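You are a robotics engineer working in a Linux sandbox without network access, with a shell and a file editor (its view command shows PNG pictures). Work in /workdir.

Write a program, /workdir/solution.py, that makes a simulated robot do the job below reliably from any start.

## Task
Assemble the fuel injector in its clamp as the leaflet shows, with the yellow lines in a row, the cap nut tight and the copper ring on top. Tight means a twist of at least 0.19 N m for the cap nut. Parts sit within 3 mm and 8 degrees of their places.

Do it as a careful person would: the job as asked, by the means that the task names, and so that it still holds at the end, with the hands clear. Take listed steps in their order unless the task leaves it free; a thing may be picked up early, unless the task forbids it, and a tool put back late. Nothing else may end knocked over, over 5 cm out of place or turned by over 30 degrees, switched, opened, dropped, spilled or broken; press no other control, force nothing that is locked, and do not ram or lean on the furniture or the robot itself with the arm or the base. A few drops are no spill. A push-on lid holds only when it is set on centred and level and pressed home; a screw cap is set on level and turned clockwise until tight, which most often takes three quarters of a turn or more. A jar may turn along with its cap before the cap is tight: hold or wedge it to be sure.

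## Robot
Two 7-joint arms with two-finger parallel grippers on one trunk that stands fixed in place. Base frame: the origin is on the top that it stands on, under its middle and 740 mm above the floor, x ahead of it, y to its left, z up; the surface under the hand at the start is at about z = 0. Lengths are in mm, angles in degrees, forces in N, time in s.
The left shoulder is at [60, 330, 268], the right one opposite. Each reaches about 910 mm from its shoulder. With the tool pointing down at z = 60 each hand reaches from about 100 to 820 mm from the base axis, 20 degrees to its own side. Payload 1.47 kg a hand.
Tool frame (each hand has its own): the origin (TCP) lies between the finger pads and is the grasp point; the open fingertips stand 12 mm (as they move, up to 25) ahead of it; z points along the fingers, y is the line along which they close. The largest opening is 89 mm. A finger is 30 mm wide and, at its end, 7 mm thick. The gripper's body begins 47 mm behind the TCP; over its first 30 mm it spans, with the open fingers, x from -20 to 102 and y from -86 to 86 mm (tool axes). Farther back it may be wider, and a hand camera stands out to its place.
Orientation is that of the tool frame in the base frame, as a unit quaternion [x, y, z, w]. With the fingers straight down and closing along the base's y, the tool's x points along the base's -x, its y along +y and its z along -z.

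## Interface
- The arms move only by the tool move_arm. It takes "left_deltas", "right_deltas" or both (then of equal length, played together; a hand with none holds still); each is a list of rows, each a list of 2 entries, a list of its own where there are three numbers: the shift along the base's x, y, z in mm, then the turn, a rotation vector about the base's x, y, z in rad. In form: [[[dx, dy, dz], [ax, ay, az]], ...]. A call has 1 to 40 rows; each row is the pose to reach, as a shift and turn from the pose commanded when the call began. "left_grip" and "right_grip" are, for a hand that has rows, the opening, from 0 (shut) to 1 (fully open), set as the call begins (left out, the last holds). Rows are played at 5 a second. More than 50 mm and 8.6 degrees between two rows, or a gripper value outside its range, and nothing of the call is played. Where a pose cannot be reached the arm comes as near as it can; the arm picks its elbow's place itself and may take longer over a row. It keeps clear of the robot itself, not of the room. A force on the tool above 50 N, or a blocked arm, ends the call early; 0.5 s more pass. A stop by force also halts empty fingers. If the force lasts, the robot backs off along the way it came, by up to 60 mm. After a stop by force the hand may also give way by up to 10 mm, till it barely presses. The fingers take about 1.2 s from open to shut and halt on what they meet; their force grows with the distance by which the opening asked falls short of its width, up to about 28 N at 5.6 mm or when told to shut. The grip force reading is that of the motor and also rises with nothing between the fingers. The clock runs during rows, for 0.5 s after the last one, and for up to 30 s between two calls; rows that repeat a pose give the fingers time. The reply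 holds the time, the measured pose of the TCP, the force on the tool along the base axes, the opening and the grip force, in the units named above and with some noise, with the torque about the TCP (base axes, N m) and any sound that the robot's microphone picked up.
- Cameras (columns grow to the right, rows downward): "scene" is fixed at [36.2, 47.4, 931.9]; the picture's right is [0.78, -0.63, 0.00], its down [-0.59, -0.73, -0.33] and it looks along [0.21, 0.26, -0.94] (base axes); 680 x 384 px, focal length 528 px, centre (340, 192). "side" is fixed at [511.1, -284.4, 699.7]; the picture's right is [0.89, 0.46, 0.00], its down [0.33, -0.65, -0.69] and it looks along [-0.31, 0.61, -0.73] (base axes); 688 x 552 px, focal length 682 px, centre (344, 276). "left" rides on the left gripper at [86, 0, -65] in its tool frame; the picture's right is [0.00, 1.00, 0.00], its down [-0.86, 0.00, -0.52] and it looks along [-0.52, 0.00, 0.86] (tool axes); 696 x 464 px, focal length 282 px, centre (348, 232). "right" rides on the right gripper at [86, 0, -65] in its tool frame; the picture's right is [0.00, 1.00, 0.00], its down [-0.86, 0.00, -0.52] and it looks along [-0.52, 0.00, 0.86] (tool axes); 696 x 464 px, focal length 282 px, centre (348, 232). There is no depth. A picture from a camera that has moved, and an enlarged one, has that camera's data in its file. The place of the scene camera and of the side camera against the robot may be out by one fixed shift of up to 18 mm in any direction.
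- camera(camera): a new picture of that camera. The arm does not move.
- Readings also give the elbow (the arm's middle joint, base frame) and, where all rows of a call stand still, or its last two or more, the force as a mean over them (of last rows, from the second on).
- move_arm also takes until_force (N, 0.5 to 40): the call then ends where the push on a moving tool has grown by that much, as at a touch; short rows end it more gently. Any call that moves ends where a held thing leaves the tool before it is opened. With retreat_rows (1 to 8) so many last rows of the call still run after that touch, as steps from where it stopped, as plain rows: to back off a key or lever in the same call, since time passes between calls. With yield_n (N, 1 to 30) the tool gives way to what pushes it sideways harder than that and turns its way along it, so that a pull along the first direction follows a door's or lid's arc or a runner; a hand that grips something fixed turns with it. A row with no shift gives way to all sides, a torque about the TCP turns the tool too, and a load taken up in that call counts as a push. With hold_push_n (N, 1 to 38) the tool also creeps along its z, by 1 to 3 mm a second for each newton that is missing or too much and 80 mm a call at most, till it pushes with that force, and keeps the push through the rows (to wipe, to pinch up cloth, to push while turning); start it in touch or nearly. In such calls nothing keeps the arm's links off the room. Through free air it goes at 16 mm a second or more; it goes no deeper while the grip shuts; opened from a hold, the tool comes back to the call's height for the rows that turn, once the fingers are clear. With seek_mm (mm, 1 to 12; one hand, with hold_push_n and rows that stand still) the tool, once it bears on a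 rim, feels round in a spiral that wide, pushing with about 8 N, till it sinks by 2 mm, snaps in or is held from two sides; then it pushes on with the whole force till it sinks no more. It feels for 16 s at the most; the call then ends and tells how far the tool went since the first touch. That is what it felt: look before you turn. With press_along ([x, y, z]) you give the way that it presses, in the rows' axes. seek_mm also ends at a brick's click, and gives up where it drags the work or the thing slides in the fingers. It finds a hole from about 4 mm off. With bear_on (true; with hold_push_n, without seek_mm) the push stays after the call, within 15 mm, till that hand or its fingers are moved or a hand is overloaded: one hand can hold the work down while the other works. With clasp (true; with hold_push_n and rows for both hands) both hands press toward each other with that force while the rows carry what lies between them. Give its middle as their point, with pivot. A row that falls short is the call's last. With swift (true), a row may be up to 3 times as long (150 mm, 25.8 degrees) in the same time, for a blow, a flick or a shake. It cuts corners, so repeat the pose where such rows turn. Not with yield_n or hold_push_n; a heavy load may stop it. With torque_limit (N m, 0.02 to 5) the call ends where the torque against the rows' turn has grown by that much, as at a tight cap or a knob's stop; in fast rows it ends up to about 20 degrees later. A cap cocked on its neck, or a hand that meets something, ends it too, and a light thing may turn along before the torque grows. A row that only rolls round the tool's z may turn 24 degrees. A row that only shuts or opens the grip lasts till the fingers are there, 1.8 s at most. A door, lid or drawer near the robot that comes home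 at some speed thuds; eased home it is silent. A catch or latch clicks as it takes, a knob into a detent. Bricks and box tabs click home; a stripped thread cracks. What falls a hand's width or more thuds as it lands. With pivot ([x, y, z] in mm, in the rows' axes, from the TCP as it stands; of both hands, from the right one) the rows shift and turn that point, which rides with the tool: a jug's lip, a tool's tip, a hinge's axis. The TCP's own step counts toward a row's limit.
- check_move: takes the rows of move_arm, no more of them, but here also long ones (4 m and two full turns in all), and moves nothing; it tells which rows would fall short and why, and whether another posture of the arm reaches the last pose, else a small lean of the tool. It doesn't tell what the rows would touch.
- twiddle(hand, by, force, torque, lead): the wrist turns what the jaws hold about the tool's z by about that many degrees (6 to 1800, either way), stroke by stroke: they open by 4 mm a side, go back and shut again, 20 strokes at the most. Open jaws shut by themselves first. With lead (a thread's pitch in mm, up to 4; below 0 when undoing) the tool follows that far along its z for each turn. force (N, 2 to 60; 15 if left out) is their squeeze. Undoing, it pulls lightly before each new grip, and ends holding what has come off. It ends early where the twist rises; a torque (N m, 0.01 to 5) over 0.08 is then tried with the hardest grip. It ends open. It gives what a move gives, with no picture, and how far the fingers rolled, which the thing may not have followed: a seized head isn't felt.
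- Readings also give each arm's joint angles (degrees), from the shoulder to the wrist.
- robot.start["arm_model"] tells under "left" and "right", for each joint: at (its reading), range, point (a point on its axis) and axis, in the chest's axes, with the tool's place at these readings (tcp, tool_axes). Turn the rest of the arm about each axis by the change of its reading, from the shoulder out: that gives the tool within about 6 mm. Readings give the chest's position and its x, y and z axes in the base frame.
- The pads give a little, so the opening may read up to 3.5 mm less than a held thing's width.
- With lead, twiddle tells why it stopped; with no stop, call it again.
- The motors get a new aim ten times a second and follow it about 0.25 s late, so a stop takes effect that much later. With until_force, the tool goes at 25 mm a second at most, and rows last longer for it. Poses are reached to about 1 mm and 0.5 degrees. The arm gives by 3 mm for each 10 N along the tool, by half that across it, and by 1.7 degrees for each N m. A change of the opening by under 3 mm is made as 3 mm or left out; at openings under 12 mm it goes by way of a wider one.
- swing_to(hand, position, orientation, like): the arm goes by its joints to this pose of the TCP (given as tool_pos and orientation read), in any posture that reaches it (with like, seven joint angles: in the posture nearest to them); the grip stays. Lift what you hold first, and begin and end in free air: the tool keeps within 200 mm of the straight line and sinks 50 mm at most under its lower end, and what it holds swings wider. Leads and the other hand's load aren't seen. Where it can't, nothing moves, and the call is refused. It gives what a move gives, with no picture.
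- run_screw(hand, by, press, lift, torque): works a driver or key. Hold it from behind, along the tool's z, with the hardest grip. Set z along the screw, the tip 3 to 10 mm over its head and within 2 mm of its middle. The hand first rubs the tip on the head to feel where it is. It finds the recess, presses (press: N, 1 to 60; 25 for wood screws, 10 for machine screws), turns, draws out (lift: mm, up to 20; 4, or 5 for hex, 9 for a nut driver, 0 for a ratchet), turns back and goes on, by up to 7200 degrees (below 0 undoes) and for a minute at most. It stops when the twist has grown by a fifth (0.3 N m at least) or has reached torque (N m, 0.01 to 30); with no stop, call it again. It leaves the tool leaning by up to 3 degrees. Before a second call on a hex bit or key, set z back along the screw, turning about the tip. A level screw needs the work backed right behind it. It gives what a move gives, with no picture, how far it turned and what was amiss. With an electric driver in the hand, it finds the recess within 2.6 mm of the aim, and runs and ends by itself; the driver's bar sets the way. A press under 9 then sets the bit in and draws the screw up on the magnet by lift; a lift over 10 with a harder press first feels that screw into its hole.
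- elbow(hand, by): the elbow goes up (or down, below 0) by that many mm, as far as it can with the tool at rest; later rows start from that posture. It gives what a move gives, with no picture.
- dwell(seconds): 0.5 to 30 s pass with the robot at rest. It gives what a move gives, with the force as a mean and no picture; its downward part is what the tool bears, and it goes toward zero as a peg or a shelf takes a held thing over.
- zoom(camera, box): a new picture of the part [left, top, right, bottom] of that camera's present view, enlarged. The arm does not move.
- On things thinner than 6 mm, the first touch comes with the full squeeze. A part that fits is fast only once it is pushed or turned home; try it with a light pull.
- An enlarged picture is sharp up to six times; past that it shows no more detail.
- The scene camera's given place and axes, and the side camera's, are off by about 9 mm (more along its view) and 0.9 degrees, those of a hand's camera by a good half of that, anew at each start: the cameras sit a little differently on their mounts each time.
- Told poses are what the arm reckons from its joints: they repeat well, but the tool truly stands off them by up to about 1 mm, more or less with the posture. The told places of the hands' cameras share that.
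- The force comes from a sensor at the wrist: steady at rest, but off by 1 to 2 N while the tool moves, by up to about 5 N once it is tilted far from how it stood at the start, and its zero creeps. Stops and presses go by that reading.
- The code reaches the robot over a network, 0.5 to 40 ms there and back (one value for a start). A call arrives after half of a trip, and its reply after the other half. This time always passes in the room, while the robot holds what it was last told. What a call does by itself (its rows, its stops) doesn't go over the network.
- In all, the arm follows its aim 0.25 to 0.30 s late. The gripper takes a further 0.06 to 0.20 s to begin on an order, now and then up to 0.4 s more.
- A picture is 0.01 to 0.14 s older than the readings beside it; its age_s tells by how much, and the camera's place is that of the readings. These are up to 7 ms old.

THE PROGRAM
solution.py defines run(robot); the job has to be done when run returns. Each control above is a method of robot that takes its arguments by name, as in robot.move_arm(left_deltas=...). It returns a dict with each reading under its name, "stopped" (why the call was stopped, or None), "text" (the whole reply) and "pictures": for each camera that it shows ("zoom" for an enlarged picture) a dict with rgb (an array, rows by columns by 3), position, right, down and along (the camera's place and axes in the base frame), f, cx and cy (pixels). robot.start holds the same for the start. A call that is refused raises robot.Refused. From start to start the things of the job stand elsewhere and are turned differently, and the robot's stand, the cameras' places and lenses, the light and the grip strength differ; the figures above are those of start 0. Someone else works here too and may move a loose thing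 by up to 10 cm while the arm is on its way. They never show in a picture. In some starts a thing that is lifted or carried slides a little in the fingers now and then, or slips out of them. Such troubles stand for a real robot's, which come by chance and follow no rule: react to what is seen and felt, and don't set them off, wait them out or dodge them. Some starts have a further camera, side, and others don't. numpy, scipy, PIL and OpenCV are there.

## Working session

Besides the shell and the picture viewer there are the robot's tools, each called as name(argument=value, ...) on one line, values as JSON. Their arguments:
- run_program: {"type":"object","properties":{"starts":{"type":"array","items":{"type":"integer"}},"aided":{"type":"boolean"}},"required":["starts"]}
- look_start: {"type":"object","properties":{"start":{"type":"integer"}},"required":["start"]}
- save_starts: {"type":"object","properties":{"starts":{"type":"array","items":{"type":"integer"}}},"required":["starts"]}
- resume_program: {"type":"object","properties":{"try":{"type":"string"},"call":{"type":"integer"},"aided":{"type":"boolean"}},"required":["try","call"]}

Start 0 reads:
t: 0.0
left_tool_pos: [339.3, 485.3, 354.1]
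left_orientation: [0.001, 1.0, 0.0, 0.0]
left_contact_force: [0.0, 0.0, 0.0]
left_torque: [0.0, 0.0, 0.0]
left_gripper_width: 88.7
left_grasp_force: 0.0
left_joint angles: [-54.7, -32.6, 18.2, 124.2, 9.7, 87.2, 140.2]
left_elbow: [6.9, 226.0, 541.9]
right_tool_pos: [319.1, 28.8, 365.1]
right_orientation: [-0.001, 1.0, -0.001, 0.001]
right_contact_force: [0.0, 0.0, 0.0]
right_torque: [0.0, 0.0, 0.0]
right_gripper_width: 88.7
right_grasp_force: 0.1
right_joint angles: [48.5, -6.5, 5.3, 101.6, 0.5, 85.0, -126.4]
right_elbow: [69.0, -313.0, 564.9]
chest position: [-0.0, -0.0, 268.2]
chest axes: [[1.0, 0.0, 0.0], [0.0, 1.0, 0.0], [0.0, 0.0, 1.0]]
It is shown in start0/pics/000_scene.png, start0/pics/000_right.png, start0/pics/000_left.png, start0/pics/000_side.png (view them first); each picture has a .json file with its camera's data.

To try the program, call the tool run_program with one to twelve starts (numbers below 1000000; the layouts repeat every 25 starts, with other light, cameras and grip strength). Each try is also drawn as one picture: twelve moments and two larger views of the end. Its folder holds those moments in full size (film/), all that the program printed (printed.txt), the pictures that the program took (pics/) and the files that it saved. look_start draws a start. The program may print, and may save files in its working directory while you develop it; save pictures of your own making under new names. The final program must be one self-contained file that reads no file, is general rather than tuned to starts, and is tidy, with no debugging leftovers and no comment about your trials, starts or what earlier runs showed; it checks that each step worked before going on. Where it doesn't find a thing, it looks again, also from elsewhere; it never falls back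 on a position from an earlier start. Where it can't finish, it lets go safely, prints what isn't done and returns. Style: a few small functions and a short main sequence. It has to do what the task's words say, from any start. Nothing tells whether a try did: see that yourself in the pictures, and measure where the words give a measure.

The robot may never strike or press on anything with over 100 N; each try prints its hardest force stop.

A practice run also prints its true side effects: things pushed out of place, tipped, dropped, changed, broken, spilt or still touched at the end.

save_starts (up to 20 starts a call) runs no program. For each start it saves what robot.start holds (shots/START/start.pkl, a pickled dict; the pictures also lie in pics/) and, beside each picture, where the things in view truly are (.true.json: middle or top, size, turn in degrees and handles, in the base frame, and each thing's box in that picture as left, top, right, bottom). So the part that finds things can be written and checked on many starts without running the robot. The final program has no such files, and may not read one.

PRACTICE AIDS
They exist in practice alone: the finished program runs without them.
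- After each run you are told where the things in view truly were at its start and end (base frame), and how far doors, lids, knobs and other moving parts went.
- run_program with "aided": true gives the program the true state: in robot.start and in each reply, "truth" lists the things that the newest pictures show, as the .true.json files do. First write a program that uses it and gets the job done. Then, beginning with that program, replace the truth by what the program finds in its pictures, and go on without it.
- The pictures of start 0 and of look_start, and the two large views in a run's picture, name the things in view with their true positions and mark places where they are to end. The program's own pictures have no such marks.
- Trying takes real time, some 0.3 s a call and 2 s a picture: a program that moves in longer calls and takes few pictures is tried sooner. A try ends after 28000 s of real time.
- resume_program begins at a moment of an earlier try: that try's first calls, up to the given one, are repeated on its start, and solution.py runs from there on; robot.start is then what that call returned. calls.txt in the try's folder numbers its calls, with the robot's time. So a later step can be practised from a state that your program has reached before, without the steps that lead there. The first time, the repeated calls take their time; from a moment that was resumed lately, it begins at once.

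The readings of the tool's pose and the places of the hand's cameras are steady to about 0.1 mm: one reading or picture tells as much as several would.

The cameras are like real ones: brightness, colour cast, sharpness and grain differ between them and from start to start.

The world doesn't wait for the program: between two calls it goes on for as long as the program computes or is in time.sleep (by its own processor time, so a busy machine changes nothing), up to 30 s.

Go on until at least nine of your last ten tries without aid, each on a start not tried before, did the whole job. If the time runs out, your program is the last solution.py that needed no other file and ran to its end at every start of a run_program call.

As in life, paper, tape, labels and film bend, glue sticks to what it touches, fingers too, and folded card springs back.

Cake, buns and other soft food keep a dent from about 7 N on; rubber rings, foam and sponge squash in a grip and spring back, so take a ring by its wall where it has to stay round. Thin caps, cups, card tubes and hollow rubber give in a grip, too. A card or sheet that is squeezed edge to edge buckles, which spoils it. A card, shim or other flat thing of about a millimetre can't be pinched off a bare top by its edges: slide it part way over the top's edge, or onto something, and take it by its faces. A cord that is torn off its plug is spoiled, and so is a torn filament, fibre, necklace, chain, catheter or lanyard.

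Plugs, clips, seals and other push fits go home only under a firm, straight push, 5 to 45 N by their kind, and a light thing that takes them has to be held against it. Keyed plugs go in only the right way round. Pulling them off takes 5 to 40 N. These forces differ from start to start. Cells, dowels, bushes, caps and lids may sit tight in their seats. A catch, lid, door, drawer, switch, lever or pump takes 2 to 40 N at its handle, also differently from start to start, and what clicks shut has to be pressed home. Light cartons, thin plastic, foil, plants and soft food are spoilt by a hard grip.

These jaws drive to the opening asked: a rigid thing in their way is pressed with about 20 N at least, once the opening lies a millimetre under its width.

```bash
cd /workdir; ls -laR . | head -50; for f in start0/pics/*.json; do echo $f; cat $f; echo; done; nproc; free -g; python3 -c "import cv2, scipy, numpy; print(cv2.__version__, scipy.__version__, numpy.__version__)"; pip list 2>/dev/null
```

```text
.:
total 16
drwxr-xr-x  4 agent agent 4096 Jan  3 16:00 .
drwxr-xr-x 22 root  root  4096 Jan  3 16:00 ..
drwxr-xr-x  2 agent agent 4096 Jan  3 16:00 pics
drwxr-xr-x  3 agent agent 4096 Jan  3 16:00 start0

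./pics:
total 8
drwxr-xr-x 2 agent agent 4096 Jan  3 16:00 .
drwxr-xr-x 4 agent agent 4096 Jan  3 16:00 ..

./start0:
total 12
drwxr-xr-x 3 agent agent 4096 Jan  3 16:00 .
drwxr-xr-x 4 agent agent 4096 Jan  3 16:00 ..
drwxr-xr-x 2 agent agent 4096 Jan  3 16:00 pics

./start0/pics:
total 1772
drwxr-xr-x 2 agent agent   4096 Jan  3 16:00 .
drwxr-xr-x 3 agent agent   4096 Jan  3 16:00 ..
-rw-r--r-- 1 agent agent    192 Jan  1  1970 000_left.json
-rw-r--r-- 1 agent agent 352112 Jan  1  1970 000_left.png
-rw-r--r-- 1 agent agent    191 Jan  1  1970 000_right.json
-rw-r--r-- 1 agent agent 445828 Jan  1  1970 000_right.png
-rw-r--r-- 1 agent agent    193 Jan  1  1970 000_scene.json
-rw-r--r-- 1 agent agent 396275 Jan  1  1970 000_scene.png
-rw-r--r-- 1 agent agent    195 Jan  1  1970 000_side.json
-rw-r--r-- 1 agent agent 591480 Jan  1  1970 000_side.png
start0/pics/000_left.json
{"position": [253.1, 484.9, 418.2], "right": [0.0006, 1.0, -0.0002], "down": [0.8566, -0.0005, 0.516], "along": [0.516, -0.0004, -0.8566], "f": 282.5, "cx": 348.0, "cy": 232.0, "age_s": 0.037}
start0/pics/000_right.json
{"position": [232.4, 28.8, 430.0], "right": [-0.0022, 1.0, -0.0025], "down": [0.856, 0.0031, 0.5169], "along": [0.5169, -0.0011, -0.856], "f": 282.5, "cx": 348.0, "cy": 232.0, "age_s": 0.038}
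start0/pics/000_scene.json
{"position": [36.2, 47.4, 931.9], "right": [0.7776, -0.6288, 0.0], "down": [-0.5936, -0.7341, -0.3297], "along": [0.2073, 0.2564, -0.9441], "f": 527.5, "cx": 340.0, "cy": 192.0, "age_s": 0.106}
start0/pics/000_side.json
{"position": [511.1, -284.4, 699.7], "right": [0.8889, 0.4581, 0.0], "down": [0.3328, -0.6457, -0.6872], "along": [-0.3148, 0.6109, -0.7264], "f": 681.7, "cx": 344.0, "cy": 276.0, "age_s": 0.053}
2
               total        used        free      shared  buff/cache   available
Mem:               3           0           3           0           0           3
Swap:              0           0           0
4.12.0 1.16.1 2.3.5
```

View /workdir/start0/pics/000_scene.png

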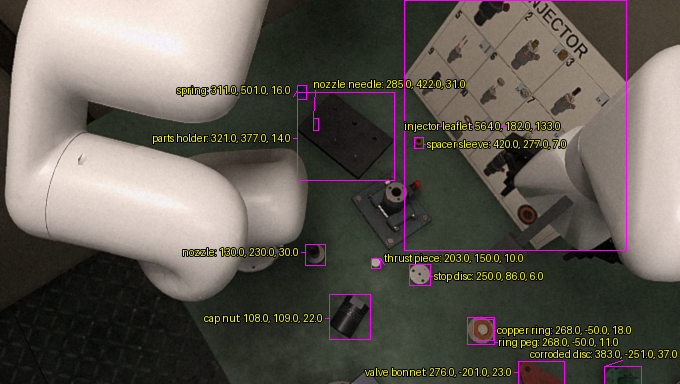

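View /workdir/start0/pics/000_side.png

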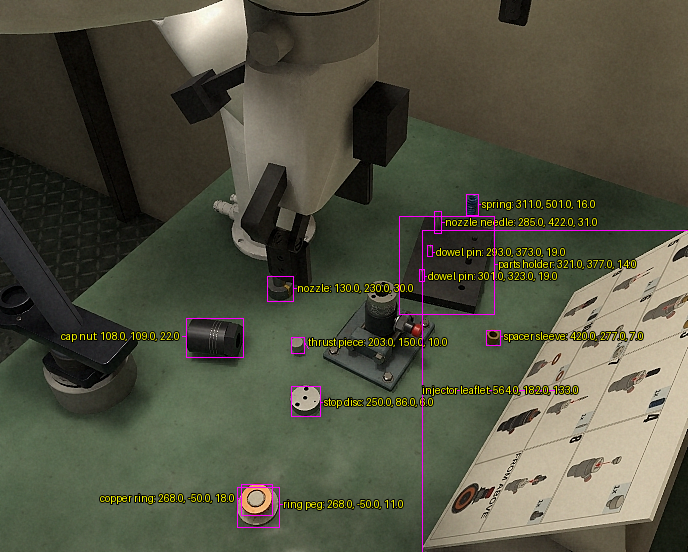

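View /workdir/start0/pics/000_left.png

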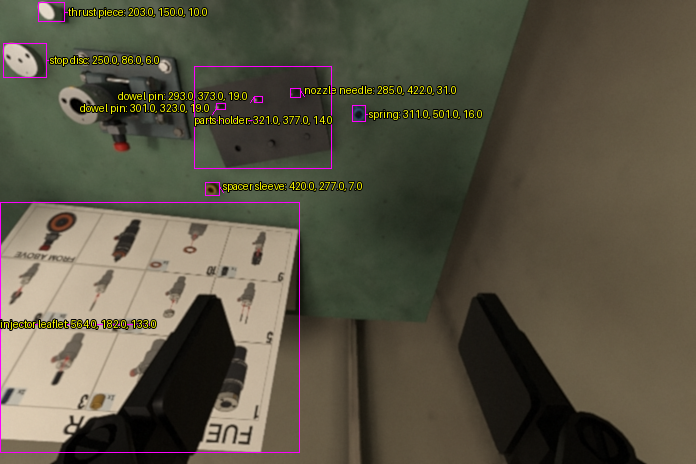

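View /workdir/start0/pics/000_right.png

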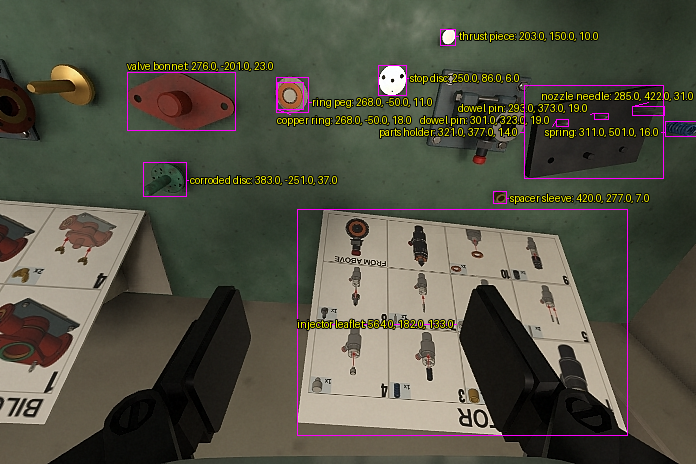

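save_starts(starts=[0,1,2,3,4,5,6,7,8,9,10,11,12,13,14,15,16,17,18,19])

```text
shots/0: start.pkl, pics/000_scene.true.json, pics/000_right.true.json, pics/000_left.true.json, pics/000_side.true.json
shots/1: start.pkl, pics/000_scene.true.json, pics/000_right.true.json, pics/000_left.true.json, pics/000_side.true.json
shots/2: start.pkl, pics/000_scene.true.json, pics/000_right.true.json, pics/000_left.true.json, pics/000_side.true.json
shots/3: start.pkl, pics/000_scene.true.json, pics/000_right.true.json, pics/000_left.true.json, pics/000_side.true.json
shots/4: start.pkl, pics/000_scene.true.json, pics/000_right.true.json, pics/000_left.true.json, pics/000_side.true.json
shots/5: start.pkl, pics/000_scene.true.json, pics/000_right.true.json, pics/000_left.true.json, pics/000_side.true.json
shots/6: start.pkl, pics/000_scene.true.json, pics/000_right.true.json, pics/000_left.true.json, pics/000_side.true.json
shots/7: start.pkl, pics/000_scene.true.json, pics/000_right.true.json, pics/000_left.true.json, pics/000_side.true.json
shots/8: start.pkl, pics/000_scene.true.json, pics/000_right.true.json, pics/000_left.true.json, pics/000_side.true.json
shots/9: start.pkl, pics/000_scene.true.json, pics/000_right.true.json, pics/000_left.true.json, pics/000_side.true.json
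shots/10: start.pkl, pics/000_scene.true.json, pics/000_right.true.json, pics/000_left.true.json, pics/000_side.true.json
shots/11: start.pkl, pics/000_scene.true.json, pics/000_right.true.json, pics/000_left.true.json, pics/000_side.true.json
shots/12: start.pkl, pics/000_scene.true.json, pics/000_right.true.json, pics/000_left.true.json, pics/000_side.true.json
shots/13: start.pkl, pics/000_scene.true.json, pics/000_right.true.json, pics/000_left.true.json, pics/000_side.true.json
shots/14: start.pkl, pics/000_scene.true.json, pics/000_right.true.json, pics/000_left.true.json, pics/000_side.true.json
shots/15: start.pkl, pics/000_scene.true.json, pics/000_right.true.json, pics/000_left.true.json, pics/000_side.true.json
shots/16: start.pkl, pics/000_scene.true.json, pics/000_right.true.json, pics/000_left.true.json, pics/000_side.true.json
shots/17: start.pkl, pics/000_scene.true.json, pics/000_right.true.json, pics/000_left.true.json, pics/000_side.true.json
shots/18: start.pkl, pics/000_scene.true.json, pics/000_right.true.json, pics/000_left.true.json, pics/000_side.true.json
shots/19: start.pkl, pics/000_scene.true.json, pics/000_right.true.json, pics/000_left.true.json, pics/000_side.true.json
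```

save_starts(starts=[20,21,22,23,24])

```text
shots/20: start.pkl, pics/000_scene.true.json, pics/000_right.true.json, pics/000_left.true.json, pics/000_side.true.json
shots/21: start.pkl, pics/000_scene.true.json, pics/000_right.true.json, pics/000_left.true.json, pics/000_side.true.json
shots/22: start.pkl, pics/000_scene.true.json, pics/000_right.true.json, pics/000_left.true.json, pics/000_side.true.json
shots/23: start.pkl, pics/000_scene.true.json, pics/000_right.true.json, pics/000_left.true.json, pics/000_side.true.json
shots/24: start.pkl, pics/000_scene.true.json, pics/000_right.true.json, pics/000_left.true.json, pics/000_side.true.json
```

```bash
cd /workdir; ls shots/0 shots/0/pics; for c in scene right left side; do echo == $c; cat shots/0/pics/000_$c.true.json; echo; done; python3 -c "
import pickle
d=pickle.load(open('shots/0/start.pkl','rb'))
for k,v in d.items():
    if k=='pictures':
        for c,p in v.items(): print(c,{a:(b.shape if a=='rgb' else b) for a,b in p.items()})
    else: print(k,v)
"
```

```text
shots/0:
pics
start.pkl

shots/0/pics:
000_left.json
000_left.png
000_left.true.json
000_right.json
000_right.png
000_right.true.json
000_scene.json
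000_scene.png
000_scene.true.json
000_side.json
000_side.png
000_side.true.json
== scene
{"time_s": 0.0, "things": [{"name": "spacer sleeve", "centre": [420.0, 277.0, 7.0], "size": [16.0, 15.0, 13.0], "yaw": -21.0, "tilt": 0, "foot_top_z": [0.0, 13.0], "box": [414, 137, 423, 148]}, {"name": "spring", "centre": [311.0, 501.0, 16.0], "size": [16.0, 15.0, 31.0], "yaw": -36.0, "tilt": 0, "foot_top_z": [0.0, 31.0], "box": [297, 85, 306, 99]}, {"name": "thrust piece", "centre": [203.0, 150.0, 10.0], "size": [16.0, 16.0, 19.0], "yaw": -31.0, "tilt": 0, "foot_top_z": [0.0, 19.0], "box": [371, 258, 380, 268]}, {"name": "dowel pin", "centre": [293.0, 373.0, 19.0], "size": [5.0, 5.0, 30.0], "yaw": -80.0, "tilt": 0, "foot_top_z": [4.0, 34.0]}, {"name": "dowel pin", "centre": [301.0, 323.0, 19.0], "size": [5.0, 5.0, 30.0], "yaw": -80.0, "tilt": 0, "foot_top_z": [4.0, 34.0]}, {"name": "stop disc", "centre": [250.0, 86.0, 6.0], "size": [35.0, 35.0, 12.0], "yaw": -87.0, "tilt": 0, "foot_top_z": [0.0, 12.0], "box": [409, 264, 430, 285]}, {"name": "nozzle needle", "centre": [285.0, 422.0, 31.0], "size": [8.0, 8.0, 53.0], "yaw": -80.0, "tilt": 0, "foot_top_z": [5.0, 57.0], "box": [313, 118, 318, 130]}, {"name": "nozzle", "centre": [130.0, 230.0, 30.0], "size": [35.0, 35.0, 60.0], "yaw": 79.0, "tilt": 0, "foot_top_z": [0.0, 60.0], "box": [305, 244, 325, 265]}, {"name": "copper ring", "centre": [268.0, -50.0, 18.0], "size": [33.0, 33.0, 4.0], "yaw": -79.0, "tilt": 0, "foot_top_z": [16.0, 20.0], "box": [473, 319, 493, 340]}, {"name": "cap nut", "centre": [108.0, 109.0, 22.0], "size": [45.0, 44.0, 60.0], "yaw": 108.0, "tilt": 90, "foot_top_z": [0.0, 44.0], "box": [329, 294, 370, 339]}, {"name": "parts holder", "centre": [321.0, 377.0, 14.0], "size": [156.0, 104.0, 28.0], "yaw": -80.0, "tilt":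 0, "foot_top_z": [0.0, 28.0], "box": [297, 92, 394, 180]}, {"name": "ring peg", "centre": [268.0, -50.0, 11.0], "size": [44.0, 44.0, 21.0], "yaw": -79.0, "tilt": 0, "foot_top_z": [0.0, 21.0], "box": [467, 317, 494, 344]}, {"name": "injector leaflet", "centre": [564.0, 182.0, 133.0], "size": [420.0, 193.0, 265.0], "yaw": -97.0, "tilt": 0, "foot_top_z": [0.0, 265.0], "box": [404, 0, 626, 250]}, {"name": "valve bonnet", "centre": [276.0, -201.0, 23.0], "size": [142.0, 72.0, 45.0], "yaw": -95.0, "tilt": 0, "foot_top_z": [0.0, 45.0], "box": [518, 361, 564, 384]}, {"name": "corroded disc", "centre": [383.0, -251.0, 37.0], "size": [48.0, 48.0, 74.0], "yaw": -95.0, "tilt": 0, "foot_top_z": [0.0, 74.0], "box": [604, 366, 641, 384]}]}
== right
{"time_s": 0.0, "things": [{"name": "spacer sleeve", "centre": [420.0, 277.0, 7.0], "size": [16.0, 15.0, 13.0], "yaw": -21.0, "tilt": 0, "foot_top_z": [0.0, 13.0], "box": [493, 191, 506, 203]}, {"name": "spring", "centre": [311.0, 501.0, 16.0], "size": [16.0, 15.0, 31.0], "yaw": -36.0, "tilt": 0, "foot_top_z": [0.0, 31.0], "box": [665, 121, 696, 136]}, {"name": "thrust piece", "centre": [203.0, 150.0, 10.0], "size": [16.0, 16.0, 19.0], "yaw": -31.0, "tilt": 0, "foot_top_z": [0.0, 19.0], "box": [440, 29, 455, 45]}, {"name": "dowel pin", "centre": [293.0, 373.0, 19.0], "size": [5.0, 5.0, 30.0], "yaw": -80.0, "tilt": 0, "foot_top_z": [4.0, 34.0], "box": [594, 113, 608, 119]}, {"name": "dowel pin", "centre": [301.0, 323.0, 19.0], "size": [5.0, 5.0, 30.0], "yaw": -80.0, "tilt": 0, "foot_top_z": [4.0, 34.0], "box": [556, 119, 568, 126]}, {"name": "stop disc", "centre": [250.0, 86.0, 6.0], "size": [35.0, 35.0, 12.0], "yaw": -87.0, "tilt": 0, "foot_top_z": [0.0, 12.0], "box": [378, 65, 406, 95]}, {"name": "nozzle needle", "centre": [285.0, 422.0, 31.0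], "size": [8.0, 8.0, 53.0], "yaw": -80.0, "tilt": 0, "foot_top_z": [5.0, 57.0], "box": [632, 106, 664, 115]}, {"name": "nozzle", "centre": [130.0, 230.0, 30.0], "size": [35.0, 35.0, 60.0], "yaw": 79.0, "tilt": 0, "foot_top_z": [0.0, 60.0]}, {"name": "copper ring", "centre": [268.0, -50.0, 18.0], "size": [33.0, 33.0, 4.0], "yaw": -79.0, "tilt": 0, "foot_top_z": [16.0, 20.0], "box": [277, 82, 303, 109]}, {"name": "cap nut", "centre": [108.0, 109.0, 22.0], "size": [45.0, 44.0, 60.0], "yaw": 108.0, "tilt": 90, "foot_top_z": [0.0, 44.0]}, {"name": "parts holder", "centre": [321.0, 377.0, 14.0], "size": [156.0, 104.0, 28.0], "yaw": -80.0, "tilt": 0, "foot_top_z": [0.0, 28.0], "box": [524, 85, 663, 178]}, {"name": "ring peg", "centre": [268.0, -50.0, 11.0], "size": [44.0, 44.0, 21.0], "yaw": -79.0, "tilt": 0, "foot_top_z": [0.0, 21.0], "box": [276, 77, 308, 112]}, {"name": "injector leaflet", "centre": [564.0, 182.0, 133.0], "size": [420.0, 193.0, 265.0], "yaw": -97.0, "tilt": 0, "foot_top_z": [0.0, 265.0], "box": [297, 209, 627, 435]}, {"name": "valve bonnet", "centre": [276.0, -201.0, 23.0], "size": [142.0, 72.0, 45.0], "yaw": -95.0, "tilt": 0, "foot_top_z": [0.0, 45.0], "box": [127, 72, 235, 130]}, {"name": "corroded disc", "centre": [383.0, -251.0, 37.0], "size": [48.0, 48.0, 74.0], "yaw": -95.0, "tilt": 0, "foot_top_z": [0.0, 74.0], "box": [143, 162, 186, 196]}]}
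== left
{"time_s": 0.0, "things": [{"name": "spacer sleeve", "centre": [420.0, 277.0, 7.0], "size": [16.0, 15.0, 13.0], "yaw": -21.0, "tilt": 0, "foot_top_z": [0.0, 13.0], "box": [205, 182, 219, 195]}, {"name": "spring", "centre": [311.0, 501.0, 16.0], "size": [16.0, 15.0, 31.0], "yaw": -36.0, "tilt": 0, "foot_top_z": [0.0, 31.0], "box": [352, 105, 365, 121]}, {"name": "thrust piece", "centre": [203.0, 150.0, 10.0], "size": [16.0, 16.0, 19.0], "yaw": -31.0, "tilt": 0, "foot_top_z": [0.0, 19.0], "box": [38, 2, 64, 21]}, {"name": "dowel pin", "centre": [293.0, 373.0, 19.0], "size": [5.0, 5.0, 30.0], "yaw": -80.0, "tilt": 0, "foot_top_z": [4.0, 34.0], "box": [254, 96, 262, 102]}, {"name": "dowel pin", "centre": [301.0, 323.0, 19.0], "size": [5.0, 5.0, 30.0], "yaw": -80.0, "tilt": 0, "foot_top_z": [4.0, 34.0], "box": [216, 103, 225, 109]}, {"name": "stop disc", "centre": [250.0, 86.0, 6.0], "size": [35.0, 35.0, 12.0], "yaw": -87.0, "tilt": 0, "foot_top_z": [0.0, 12.0], "box": [3, 43, 46, 77]}, {"name": "nozzle needle", "centre": [285.0, 422.0, 31.0], "size": [8.0, 8.0, 53.0], "yaw": -80.0, "tilt": 0, "foot_top_z": [5.0, 57.0], "box": [290, 88, 300, 97]}, {"name": "nozzle", "centre": [130.0, 230.0, 30.0], "size": [35.0, 35.0, 60.0], "yaw": 79.0, "tilt": 0, "foot_top_z": [0.0, 60.0]}, {"name": "copper ring", "centre": [268.0, -50.0, 18.0], "size": [33.0, 33.0, 4.0], "yaw": -79.0, "tilt": 0, "foot_top_z": [16.0, 20.0]}, {"name": "cap nut", "centre": [108.0, 109.0, 22.0], "size": [45.0, 44.0, 60.0], "yaw": 108.0, "tilt": 90, "foot_top_z": [0.0, 44.0]}, {"name": "parts holder", "centre": [321.0, 377.0, 14.0], "size": [156.0, 104.0, 28.0], "yaw": -80.0, "tilt": 0, "foot_top_z": [0.0, 28.0], "box": [194, 66, 331, 168]}, {"name": "ring peg", "centre": [268.0, -50.0, 11.0], "size": [44.0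, 44.0, 21.0], "yaw": -79.0, "tilt": 0, "foot_top_z": [0.0, 21.0]}, {"name": "injector leaflet", "centre": [564.0, 182.0, 133.0], "size": [420.0, 193.0, 265.0], "yaw": -97.0, "tilt": 0, "foot_top_z": [0.0, 265.0], "box": [0, 202, 299, 452]}, {"name": "valve bonnet", "centre": [276.0, -201.0, 23.0], "size": [142.0, 72.0, 45.0], "yaw": -95.0, "tilt": 0, "foot_top_z": [0.0, 45.0]}, {"name": "corroded disc", "centre": [383.0, -251.0, 37.0], "size": [48.0, 48.0, 74.0], "yaw": -95.0, "tilt": 0, "foot_top_z": [0.0, 74.0]}]}
== side
{"time_s": 0.0, "things": [{"name": "spacer sleeve", "centre": [420.0, 277.0, 7.0], "size": [16.0, 15.0, 13.0], "yaw": -21.0, "tilt": 0, "foot_top_z": [0.0, 13.0], "box": [486, 330, 500, 345]}, {"name": "spring", "centre": [311.0, 501.0, 16.0], "size": [16.0, 15.0, 31.0], "yaw": -36.0, "tilt": 0, "foot_top_z": [0.0, 31.0], "box": [466, 194, 478, 215]}, {"name": "thrust piece", "centre": [203.0, 150.0, 10.0], "size": [16.0, 16.0, 19.0], "yaw": -31.0, "tilt": 0, "foot_top_z": [0.0, 19.0], "box": [291, 337, 304, 353]}, {"name": "dowel pin", "centre": [293.0, 373.0, 19.0], "size": [5.0, 5.0, 30.0], "yaw": -80.0, "tilt": 0, "foot_top_z": [4.0, 34.0], "box": [427, 245, 432, 256]}, {"name": "dowel pin", "centre": [301.0, 323.0, 19.0], "size": [5.0, 5.0, 30.0], "yaw": -80.0, "tilt": 0, "foot_top_z": [4.0, 34.0], "box": [419, 269, 424, 281]}, {"name": "stop disc", "centre": [250.0, 86.0, 6.0], "size": [35.0, 35.0, 12.0], "yaw": -87.0, "tilt": 0, "foot_top_z": [0.0, 12.0], "box": [291, 386, 320, 416]}, {"name": "nozzle needle", "centre": [285.0, 422.0, 31.0], "size": [8.0, 8.0, 53.0], "yaw": -80.0, "tilt": 0, "foot_top_z": [5.0, 57.0], "box": [434, 211, 441, 233]}, {"name": "nozzle", "centre": [130.0, 230.0, 30.0], "size": [35.0, 35.0, 60.0], "yaw": 79.0, "tilt":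 0, "foot_top_z": [0.0, 60.0], "box": [267, 276, 293, 301]}, {"name": "copper ring", "centre": [268.0, -50.0, 18.0], "size": [33.0, 33.0, 4.0], "yaw": -79.0, "tilt": 0, "foot_top_z": [16.0, 20.0], "box": [241, 484, 272, 515]}, {"name": "cap nut", "centre": [108.0, 109.0, 22.0], "size": [45.0, 44.0, 60.0], "yaw": 108.0, "tilt": 90, "foot_top_z": [0.0, 44.0], "box": [186, 318, 243, 357]}, {"name": "parts holder", "centre": [321.0, 377.0, 14.0], "size": [156.0, 104.0, 28.0], "yaw": -80.0, "tilt": 0, "foot_top_z": [0.0, 28.0], "box": [399, 216, 494, 314]}, {"name": "ring peg", "centre": [268.0, -50.0, 11.0], "size": [44.0, 44.0, 21.0], "yaw": -79.0, "tilt": 0, "foot_top_z": [0.0, 21.0], "box": [237, 487, 279, 527]}, {"name": "injector leaflet", "centre": [564.0, 182.0, 133.0], "size": [420.0, 193.0, 265.0], "yaw": -97.0, "tilt": 0, "foot_top_z": [0.0, 265.0], "box": [422, 230, 688, 552]}, {"name": "valve bonnet", "centre": [276.0, -201.0, 23.0], "size": [142.0, 72.0, 45.0], "yaw": -95.0, "tilt": 0, "foot_top_z": [0.0, 45.0]}, {"name": "corroded disc", "centre": [383.0, -251.0, 37.0], "size": [48.0, 48.0, 74.0], "yaw": -95.0, "tilt": 0, "foot_top_z": [0.0, 74.0]}]}
stopped None
text t: 0.0
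left_tool_pos: [339.3, 485.3, 354.1]
left_orientation: [0.001, 1.0, 0.0, 0.0]
left_contact_force: [0.0, 0.0, 0.0]
left_torque: [0.0, 0.0, 0.0]
left_gripper_width: 88.7
left_grasp_force: 0.0
left_joint angles: [-54.7, -32.6, 18.2, 124.2, 9.7, 87.2, 140.2]
left_elbow: [6.9, 226.0, 541.9]
right_tool_pos: [319.1, 28.8, 365.1]
right_orientation: [-0.001, 1.0, -0.001, 0.001]
right_contact_force: [0.0, 0.0, 0.0]
right_torque: [0.0, 0.0, 0.0]
right_gripper_width: 88.7
right_grasp_force: 0.1
right_joint angles: [48.5, -6.5, 5.3, 101.6, 0.5, 85.0, -126.4]
right_elbow: [69.0, -313.0, 564.9]
chest position: [-0.0, -0.0, 268.2]
chest axes: [[1.0, 0.0, 0.0], [0.0, 1.0, 0.0], [0.0, 0.0, 1.0]]
t 0.0
left_tool_pos [339.3, 485.3, 354.1]
left_orientation [0.001, 1.0, 0.0, 0.0]
left_contact_force [0.0, 0.0, 0.0]
left_torque [0.0, 0.0, 0.0]
left_gripper_width 88.7
left_grasp_force 0.0
left_joint angles [-54.7, -32.6, 18.2, 124.2, 9.7, 87.2, 140.2]
left_elbow [6.9, 226.0, 541.9]
right_tool_pos [319.1, 28.8, 365.1]
right_orientation [-0.001, 1.0, -0.001, 0.001]
right_contact_force [0.0, 0.0, 0.0]
right_torque [0.0, 0.0, 0.0]
right_gripper_width 88.7
right_grasp_force 0.1
right_joint angles [48.5, -6.5, 5.3, 101.6, 0.5, 85.0, -126.4]
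right_elbow [69.0, -313.0, 564.9]
chest position [-0.0, -0.0, 268.2]
chest axes [[1.0, 0.0, 0.0], [0.0, 1.0, 0.0], [0.0, 0.0, 1.0]]
scene {'position': array([ 36.2,  47.4, 931.9]), 'right': array([ 0.7776, -0.6288,  0.    ]), 'down': array([-0.5936, -0.7341, -0.3297]), 'along': array([ 0.2073,  0.2564, -0.9441]), 'f': 527.5, 'cx': 340.0, 'cy': 192.0, 'age_s': 0.106, 'rgb': (384, 680, 3)}
right {'position': array([232.4,  28.8, 430. ]), 'right': array([-0.0022,  1.    , -0.0025]), 'down': array([0.856 , 0.0031, 0.5169]), 'along': array([ 0.5169, -0.0011, -0.856 ]), 'f': 282.5, 'cx': 348.0, 'cy': 232.0, 'age_s': 0.038, 'rgb': (464, 696, 3)}
left {'position': array([253.1, 484.9, 418.2]), 'right': array([ 6.e-04,  1.e+00, -2.e-04]), 'down': array([ 8.566e-01, -5.000e-04,  5.160e-01]), 'along': array([ 5.160e-01, -4.000e-04, -8.566e-01]), 'f': 282.5, 'cx': 348.0, 'cy': 232.0, 'age_s': 0.037, 'rgb': (464, 696, 3)}
side {'position': array([ 511.1, -284.4,  699.7]), 'right': array([0.8889, 0.4581, 0.    ]), 'down': array([ 0.3328, -0.6457, -0.6872]), 'along': array([-0.3148,  0.6109, -0.7264]), 'f': 681.7, 'cx': 344.0, 'cy': 276.0, 'age_s': 0.053, 'rgb': (552, 688, 3)}
arm_model {'left': {'at': [-54.75, -32.61, 18.24, 124.16, 9.72, 87.19, 140.21], 'range': [[-175.0, 175.0], [-116.0, 118.0], [-175.0, 175.0], [-3.0, 181.0], [-175.0, 175.0], [-95.0, 178.0], [-175.0, 175.0]], 'point': [[60.0, 330.0, 0.0], [60.0, 330.0, 0.0], [-31.1, 201.1, 246.8], [6.5, 225.9, 273.7], [280.9, 436.8, 333.1], [280.9, 436.8, 333.1], [339.4, 485.3, 236.0]], 'axis': [[0.0, 0.0, -1.0], [-0.8166, 0.5772, 0.0], [0.311, 0.4401, -0.8424], [-0.6234, 0.7635, 0.1687], [-0.7683, -0.6382, 0.0495], [-0.639, 0.7692, 0.0], [0.0004, 0.0003, 1.0]], 'slides': [False, False, False, False, False, False, False], 'tcp': [339.3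, 485.3, 86.2], 'tool_axes': [[-1.0, 0.0013, 0.0004], [0.0013, 1.0, -0.0003], [-0.0004, -0.0003, -1.0]]}, 'right': {'at': [48.49, -6.53, 5.31, 101.56, 0.47, 85.02, -126.36], 'range': [[-175.0, 175.0], [-116.0, 118.0], [-175.0, 175.0], [-3.0, 181.0], [-175.0, 175.0], [-95.0, 178.0], [-175.0, 175.0]], 'point': [[60.0, -330.0, 0.0], [60.0, -330.0, 0.0], [37.9, -354.9, 291.1], [68.7, -312.8, 297.1], [274.0, -31.8, 344.0], [274.0, -31.8, 344.0], [319.1, 29.2, 246.9]], 'axis': [[0.0, 0.0, 1.0], [-0.7488, 0.6628, 0.0], [-0.0753, -0.0851, 0.9935], [-0.8065, 0.5911, -0.0105], [0.5896, 0.8029, -0.0883], [-0.8061, 0.5917, -0.0024], [0.0011, -0.0025, -1.0]], 'slides': [False, False, False, False, False, False, False], 'tcp': [319.3, 28.8, 97.1], 'tool_axes': [[-1.0, -0.0014, -0.0011], [-0.0014, 1.0, -0.0025], [0.0011, -0.0025, -1.0]]}}
```

```bash
cd /workdir; python3 -c "
import json,glob
for s in range(25):
    th={}
    L=json.load(open(f'shots/{s}/pics/000_scene.true.json'))['things']
    print('start',s)
    print('   '+'; '.join('%s %s y%d t%d'%(t['name'],[int(x) for x in t['centre']],t['yaw'],t['tilt']) for t in L))
"
```

```text
start 0
   spacer sleeve [420, 277, 7] y-21 t0; spring [311, 501, 16] y-36 t0; thrust piece [203, 150, 10] y-31 t0; dowel pin [293, 373, 19] y-80 t0; dowel pin [301, 323, 19] y-80 t0; stop disc [250, 86, 6] y-87 t0; nozzle needle [285, 422, 31] y-80 t0; nozzle [130, 230, 30] y79 t0; copper ring [268, -50, 18] y-79 t0; cap nut [108, 109, 22] y108 t90; parts holder [321, 377, 14] y-80 t0; ring peg [268, -50, 11] y-79 t0; injector leaflet [564, 182, 133] y-97 t0; valve bonnet [276, -201, 23] y-95 t0; corroded disc [383, -251, 37] y-95 t0
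start 1
   spacer sleeve [153, 518, 7] y-5 t0; spring [333, 474, 32] y-28 t0; thrust piece [180, 209, 10] y-27 t0; dowel pin [294, 530, 19] y-87 t0; dowel pin [297, 480, 19] y-87 t0; stop disc [212, 507, 6] y14 t0; nozzle needle [291, 580, 31] y-87 t0; nozzle [363, 339, 30] y133 t0; copper ring [265, 224, 18] y-93 t0; cap nut [183, 364, 22] y23 t90; corroded disc [445, -106, 37] y-84 t0; injector leaflet [520, 256, 133] y-85 t0; valve bonnet [331, -77, 23] y-84 t0; new disc [335, -213, 37] y-84 t0
start 2
   spacer sleeve [331, 503, 7] y90 t0; spring [232, 384, 16] y73 t0; thrust piece [193, 140, 10] y-82 t0; dowel pin [356, 346, 19] y-100 t0; dowel pin [348, 297, 19] y-100 t0; stop disc [400, 67, 6] y54 t0; nozzle needle [364, 395, 31] y-100 t0; nozzle [434, 141, 30] y-60 t0; copper ring [135, 58, 18] y-55 t0; cap nut [151, -79, 22] y-110 t90; injector leaflet [574, 178, 133] y-90 t0; parts holder [384, 341, 14] y-100 t0; ring peg [135, 58, 11] y-55 t0; valve bonnet [339, -222, 23] y-91 t0
start 3
   spacer sleeve [160, 461, 7] y106 t0; spring [301, 700, 8] y112 t90; thrust piece [285, 409, 10] y-94 t0; stop disc [52, 523, 6] y-162 t0; nozzle needle [211, 654, 31] y-79 t0; nozzle [24, 418, 30] y137 t0; copper ring [173, 135, 18] y-83 t0; cap nut [294, 241, 22] y-153 t90; corroded disc [366, -47, 37] y-86 t0; valve bonnet [254, -14, 23] y-86 t0; new disc [252, -149, 37] y-86 t0; valve leaflet [546, -306, 133] y-86 t0; ring peg [173, 135, 11] y-83 t0; parts holder [248, 610, 14] y-79 t0
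start 4
   spacer sleeve [425, 382, 7] y126 t0; spring [320, 246, 26] y-55 t0; thrust piece [126, 65, 10] y-81 t0; dowel pin [285, 375, 19] y-82 t0; dowel pin [292, 325, 19] y-82 t0; stop disc [397, 60, 6] y-76 t0; nozzle needle [278, 424, 31] y-82 t0; nozzle [197, 149, 30] y139 t0; copper ring [229, -4, 18] y-129 t0; cap nut [400, -143, 22] y-144 t90; ring peg [229, -4, 11] y-129 t0; injector leaflet [580, 130, 133] y-100 t0; parts holder [313, 379, 14] y-82 t0; valve bonnet [292, -221, 23] y-96 t0
start 5
   spacer sleeve [75, 696, 7] y-85 t0; spring [57, 435, 16] y147 t0; thrust piece [258, 457, 10] y166 t0; dowel pin [177, 601, 19] y-97 t0; dowel pin [171, 551, 19] y-97 t0; stop disc [333, 237, 6] y-160 t0; nozzle needle [183, 650, 31] y-97 t0; nozzle [155, 279, 30] y-86 t0; copper ring [247, 199, 18] y-104 t0; cap nut [123, 43, 22] y48 t90; corroded disc [339, -35, 37] y-85 t0; parts holder [205, 597, 14] y-97 t0; valve bonnet [226, -4, 23] y-85 t0; valve leaflet [523, -291, 133] y-85 t0; new disc [227, -139, 37] y-85 t0; ring peg [247, 199, 11] y-104 t0
start 6
   spacer sleeve [244, 161, 7] y31 t0; spring [414, 65, 16] y9 t0; thrust piece [338, 451, 10] y170 t0; dowel pin [384, 354, 19] y-104 t0; dowel pin [372, 305, 19] y-104 t0; stop disc [289, 37, 6] y-31 t0; nozzle needle [396, 402, 31] y-104 t0; nozzle [175, 299, 30] y112 t0; copper ring [113, 22, 18] y-97 t0; cap nut [439, 199, 22] y-6 t90; parts holder [411, 347, 14] y-104 t0; injector leaflet [595, 225, 133] y-96 t0; ring peg [113, 22, 11] y-97 t0; valve bonnet [265, -244, 23] y-99 t0
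start 7
   spacer sleeve [268, 526, 8] y-75 t90; spring [127, 520, 16] y-101 t0; thrust piece [255, 651, 10] y-27 t0; dowel pin [173, 533, 19] y-76 t0; dowel pin [185, 484, 19] y-76 t0; stop disc [164, 254, 6] y133 t0; nozzle needle [161, 581, 31] y-76 t0; nozzle [321, 471, 30] y84 t0; copper ring [94, 223, 18] y-42 t0; cap nut [430, 200, 22] y-20 t90; valve bonnet [359, -24, 23] y-76 t0; corroded disc [475, -37, 37] y-76 t0; parts holder [200, 539, 14] y-76 t0; new disc [381, -158, 37] y-76 t0
start 8
   spacer sleeve [256, 577, 8] y24 t90; spring [256, 361, 16] y-98 t0; thrust piece [376, 314, 10] y115 t0; stop disc [330, 88, 6] y-49 t0; nozzle needle [283, 541, 31] y-87 t0; nozzle [274, 153, 30] y-61 t0; copper ring [189, 44, 18] y-80 t0; cap nut [163, 279, 22] y-85 t90; valve leaflet [494, -471, 133] y-98 t0; corroded disc [370, -180, 37] y-98 t0; new disc [238, -258, 37] y-98 t0; valve bonnet [267, -125, 23] y-98 t0
start 9
   spacer sleeve [351, 423, 23] y-97 t0; spring [395, 352, 16] y79 t0; thrust piece [239, 329, 10] y114 t0; dowel pin [302, 457, 19] y-78 t0; dowel pin [313, 408, 19] y-78 t0; stop disc [130, 147, 6] y-94 t0; nozzle needle [291, 506, 31] y-78 t0; nozzle [276, 89, 30] y147 t0; copper ring [109, 74, 18] y-97 t0; cap nut [210, 180, 22] y18 t90; valve bonnet [327, -166, 23] y-86 t0; corroded disc [439, -197, 37] y-86 t0; injector leaflet [556, 320, 133] y-86 t0; ring peg [109, 74, 11] y-97 t0
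start 10
   spacer sleeve [301, 600, 7] y48 t0; spring [154, 629, 16] y63 t0; thrust piece [344, 416, 10] y145 t0; dowel pin [89, 537, 19] y-89 t0; dowel pin [90, 487, 19] y-89 t0; stop disc [309, 195, 6] y142 t0; nozzle needle [88, 587, 31] y-89 t0; nozzle [226, 508, 30] y93 t0; copper ring [98, 194, 18] y-64 t0; cap nut [269, 278, 22] y105 t90; corroded disc [429, -70, 37] y-83 t0; valve bonnet [315, -45, 23] y-83 t0; new disc [322, -180, 37] y-83 t0; parts holder [117, 538, 14] y-89 t0
start 11
   spacer sleeve [312, 250, 17] y70 t0; spring [322, 355, 16] y-29 t0; thrust piece [186, 300, 10] y111 t0; dowel pin [416, 493, 19] y-101 t0; dowel pin [406, 444, 19] y-101 t0; stop disc [291, 4, 6] y34 t0; nozzle needle [426, 542, 31] y-101 t0; nozzle [380, 143, 30] y104 t0; copper ring [185, 178, 18] y-105 t0; cap nut [436, -46, 22] y-34 t90; valve bonnet [292, -129, 23] y-103 t0; injector leaflet [598, 247, 133] y-105 t0; parts holder [443, 488, 14] y-101 t0; corroded disc [390, -193, 37] y-103 t0; ring peg [185, 178, 11] y-105 t0; new disc [252, -259, 37] y-103 t0
start 12
   spacer sleeve [367, 394, 7] y70 t0; spring [385, 221, 16] y122 t0; thrust piece [165, 197, 10] y-102 t0; dowel pin [193, 348, 19] y-75 t0; dowel pin [206, 299, 19] y-75 t0; stop disc [420, 274, 6] y117 t0; nozzle needle [181, 396, 31] y-75 t0; nozzle [455, 127, 30] y166 t0; copper ring [362, -25, 18] y-122 t0; cap nut [194, 17, 22] y-162 t90; injector leaflet [605, 166, 133] y-86 t0; ring peg [362, -25, 11] y-122 t0; valve bonnet [369, -188, 23] y-85 t0; corroded disc [482, -219, 37] y-85 t0; parts holder [220, 355, 14] y-75 t0
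start 13
   spacer sleeve [474, 467, 23] y30 t0; spring [501, 422, 16] y-168 t0; thrust piece [373, 132, 10] y-76 t0; dowel pin [417, 465, 19] y-106 t0; dowel pin [403, 417, 19] y-106 t0; stop disc [254, 259, 6] y176 t0; nozzle needle [431, 513, 31] y-106 t0; nozzle [190, 332, 30] y77 t0; copper ring [172, 161, 18] y-66 t0; cap nut [254, 147, 22] y17 t90; parts holder [444, 457, 14] y-106 t0; injector leaflet [621, 224, 133] y-103 t0; ring peg [172, 161, 11] y-66 t0; valve bonnet [280, -152, 23] y-103 t0
start 14
   spacer sleeve [399, 160, 7] y16 t0; spring [390, 200, 16] y-169 t0; thrust piece [326, 319, 20] y161 t0; dowel pin [257, 441, 19] y-133 t0; stop disc [209, 316, 6] y-38 t0; nozzle needle [325, 514, 31] y-133 t0; nozzle [417, 365, 30] y170 t0; copper ring [377, 89, 18] y-115 t0; cap nut [295, 131, 22] y-152 t90; ring peg [377, 89, 11] y-115 t0; parts holder [312, 459, 14] y-133 t0; injector leaflet [614, 285, 133] y-99 t0; valve bonnet [285, -149, 23] y-101 t0; corroded disc [386, -209, 37] y-101 t0
start 15
   spacer sleeve [415, 521, 7] y171 t0; spring [307, 500, 16] y15 t0; thrust piece [473, 137, 10] y91 t0; dowel pin [447, 458, 19] y-96 t0; dowel pin [442, 408, 19] y-96 t0; stop disc [215, 338, 6] y-161 t0; nozzle needle [452, 507, 31] y-96 t0; nozzle [218, 239, 30] y109 t0; copper ring [311, 130, 18] y-76 t0; cap nut [446, 201, 22] y-167 t90; parts holder [475, 455, 14] y-96 t0; ring peg [311, 130, 11] y-76 t0; valve bonnet [343, -149, 23] y-97 t0; injector leaflet [630, 206, 133] y-92 t0; corroded disc [447, -202, 37] y-97 t0; new disc [317, -282, 37] y-97 t0
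start 16
   spacer sleeve [496, 532, 7] y-2 t0; spring [522, 210, 16] y-96 t0; thrust piece [512, 90, 10] y-39 t0; dowel pin [313, 410, 19] y-126 t0; dowel pin [283, 370, 19] y-126 t0; stop disc [515, 258, 6] y102 t0; nozzle needle [342, 451, 31] y-126 t0; nozzle [369, 117, 30] y100 t0; copper ring [256, 11, 18] y-132 t0; cap nut [269, 130, 22] y154 t90; injector leaflet [648, 124, 133] y-99 t0; parts holder [335, 394, 14] y-126 t0; valve bonnet [345, -174, 23] y-100 t0; ring peg [256, 11, 11] y-132 t0; corroded disc [447, -232, 37] y-100 t0
start 17
   spacer sleeve [471, 514, 7] y8 t0; spring [307, 562, 16] y143 t0; thrust piece [225, 349, 10] y-143 t0; dowel pin [345, 423, 19] y-100 t0; dowel pin [337, 374, 19] y-100 t0; stop disc [482, 303, 6] y-51 t0; nozzle needle [354, 472, 31] y-100 t0; nozzle [248, 292, 30] y-70 t0; copper ring [361, 128, 18] y-91 t0; cap nut [464, 129, 22] y-46 t90; parts holder [373, 418, 14] y-100 t0; ring peg [361, 128, 11] y-91 t0; valve bonnet [342, -155, 23] y-94 t0; injector leaflet [634, 241, 133] y-93 t0; corroded disc [449, -202, 37] y-94 t0
start 18
   spacer sleeve [372, 284, 7] y57 t0; spring [419, 454, 16] y28 t0; thrust piece [423, 164, 10] y11 t0; dowel pin [193, 510, 19] y-116 t0; dowel pin [171, 465, 19] y-116 t0; stop disc [435, 313, 6] y-19 t0; nozzle needle [215, 555, 31] y-116 t0; nozzle [195, 355, 30] y-6 t0; copper ring [238, 161, 18] y-109 t0; cap nut [191, 246, 22] y60 t90; injector leaflet [575, 215, 133] y-93 t0; corroded disc [393, -131, 37] y-95 t0; valve bonnet [287, -82, 23] y-95 t0; ring peg [238, 161, 11] y-109 t0; new disc [265, -215, 37] y-95 t0
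start 19
   spacer sleeve [416, 442, 7] y-83 t0; spring [176, 543, 16] y-42 t0; thrust piece [213, 154, 10] y-123 t0; dowel pin [288, 504, 19] y-110 t0; dowel pin [271, 457, 19] y-110 t0; stop disc [338, 204, 6] y158 t0; nozzle needle [305, 551, 31] y-110 t0; nozzle [288, 146, 30] y76 t0; copper ring [245, 59, 18] y-67 t0; cap nut [171, 382, 22] y129 t90; ring peg [245, 59, 11] y-67 t0; injector leaflet [556, 288, 133] y-91 t0; valve bonnet [283, -96, 23] y-94 t0; corroded disc [390, -142, 37] y-94 t0; new disc [265, -230, 37] y-94 t0
start 20
   spacer sleeve [383, 472, 23] y-16 t0; spring [199, 597, 16] y-90 t0; thrust piece [211, 368, 10] y-64 t0; dowel pin [305, 541, 19] y-83 t0; dowel pin [311, 491, 19] y-83 t0; stop disc [208, 295, 6] y122 t0; nozzle needle [300, 590, 31] y-83 t0; nozzle [326, 163, 30] y-70 t0; copper ring [225, 223, 18] y-108 t0; cap nut [391, 407, 22] y-118 t90; valve bonnet [317, -75, 23] y-91 t0; corroded disc [426, -117, 37] y-91 t0; injector leaflet [562, 249, 133] y-93 t0; new disc [305, -210, 37] y-91 t0; ring peg [225, 223, 11] y-108 t0
start 21
   spacer sleeve [192, 543, 7] y160 t0; spring [177, 278, 16] y56 t0; thrust piece [359, 269, 10] y-99 t0; dowel pin [291, 475, 19] y-104 t0; stop disc [135, 158, 6] y76 t0; nozzle needle [316, 571, 31] y-104 t0; nozzle [244, 211, 30] y-66 t0; copper ring [317, 194, 18] y-104 t0; cap nut [132, 86, 22] y-72 t90; ring peg [317, 194, 11] y-104 t0; valve bonnet [296, -68, 23] y-92 t0; corroded disc [405, -111, 37] y-92 t0; injector leaflet [538, 310, 133] y-92 t0; new disc [282, -203, 37] y-92 t0; parts holder [331, 516, 14] y-104 t0
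start 22
   spacer sleeve [363, 455, 7] y-161 t0; spring [176, 433, 16] y6 t0; thrust piece [344, 586, 10] y33 t0; dowel pin [274, 451, 19] y-92 t0; dowel pin [273, 401, 19] y-92 t0; stop disc [296, 180, 6] y63 t0; nozzle needle [276, 501, 31] y-92 t0; nozzle [410, 31, 30] y146 t0; copper ring [379, 193, 18] y-115 t0; cap nut [191, 270, 22] y128 t90; valve bonnet [355, -117, 23] y-84 t0; ring peg [379, 193, 11] y-115 t0; corroded disc [468, -145, 37] y-84 t0
start 23
   spacer sleeve [128, 544, 7] y2 t0; spring [249, 181, 16] y19 t0; thrust piece [367, 510, 10] y32 t0; dowel pin [201, 466, 19] y-87 t0; dowel pin [203, 417, 19] y-87 t0; stop disc [366, 156, 6] y-86 t0; nozzle needle [198, 516, 31] y-87 t0; nozzle [360, 408, 30] y43 t0; copper ring [172, 146, 18] y-50 t0; cap nut [197, 273, 22] y-9 t90; corroded disc [460, -122, 37] y-82 t0; valve bonnet [345, -97, 23] y-82 t0; new disc [354, -233, 37] y-82 t0; injector leaflet [523, 419, 133] y-82 t0
start 24
   spacer sleeve [414, 276, 7] y-1 t0; spring [343, 432, 16] y37 t0; thrust piece [389, 442, 10] y-45 t0; dowel pin [218, 501, 19] y-78 t0; dowel pin [228, 452, 19] y-78 t0; stop disc [160, 301, 6] y139 t0; nozzle needle [208, 550, 31] y-78 t0; nozzle [161, 414, 30] y118 t0; copper ring [372, 184, 18] y-72 t0; cap nut [136, 212, 22] y9 t90; ring peg [372, 184, 11] y-72 t0; valve bonnet [360, -65, 23] y-82 t0; corroded disc [475, -89, 37] y-82 t0; new disc [370, -200, 37] y-82 t0; injector leaflet [530, 384, 133] y-81 t0; parts holder [246, 506, 14] y-78 t0
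```

```bash
cd /workdir; mkdir -p v; cat > sheet.py <<'EOF'
import sys, cv2, numpy as np
def sheet(ims, cols, out, scale=1.0, labels=None):
    ims=[cv2.imread(i) if isinstance(i,str) else i for i in ims]
    if scale!=1: ims=[cv2.resize(i,None,fx=scale,fy=scale,interpolation=cv2.INTER_AREA if scale<1 else cv2.INTER_CUBIC) for i in ims]
    h=max(i.shape[0] for i in ims); w=max(i.shape[1] for i in ims)
    rows=(len(ims)+cols-1)//cols
    S=np.zeros((rows*h,cols*w,3),np.uint8)
    for k,i in enumerate(ims):
        r,c=divmod(k,cols); S[r*h:r*h+i.shape[0],c*w:c*w+i.shape[1]]=i
        if labels: cv2.putText(S,str(labels[k]),(c*w+4,r*h+16),0,0.55,(0,255,255),1,cv2.LINE_AA)
    cv2.imwrite(out,S)
if __name__=='__main__':
    sheet(sys.argv[4:],int(sys.argv[2]),sys.argv[1],float(sys.argv[3]),[a.split('/')[-1][:-4] for a in sys.argv[4:]])
EOF
python3 -c "
from sheet import *
sheet([f'shots/{s}/pics/000_scene.png' for s in range(1,13)],3,'v/a.png',0.9,list(range(1,13)))
"
```

```text
(no output)
```

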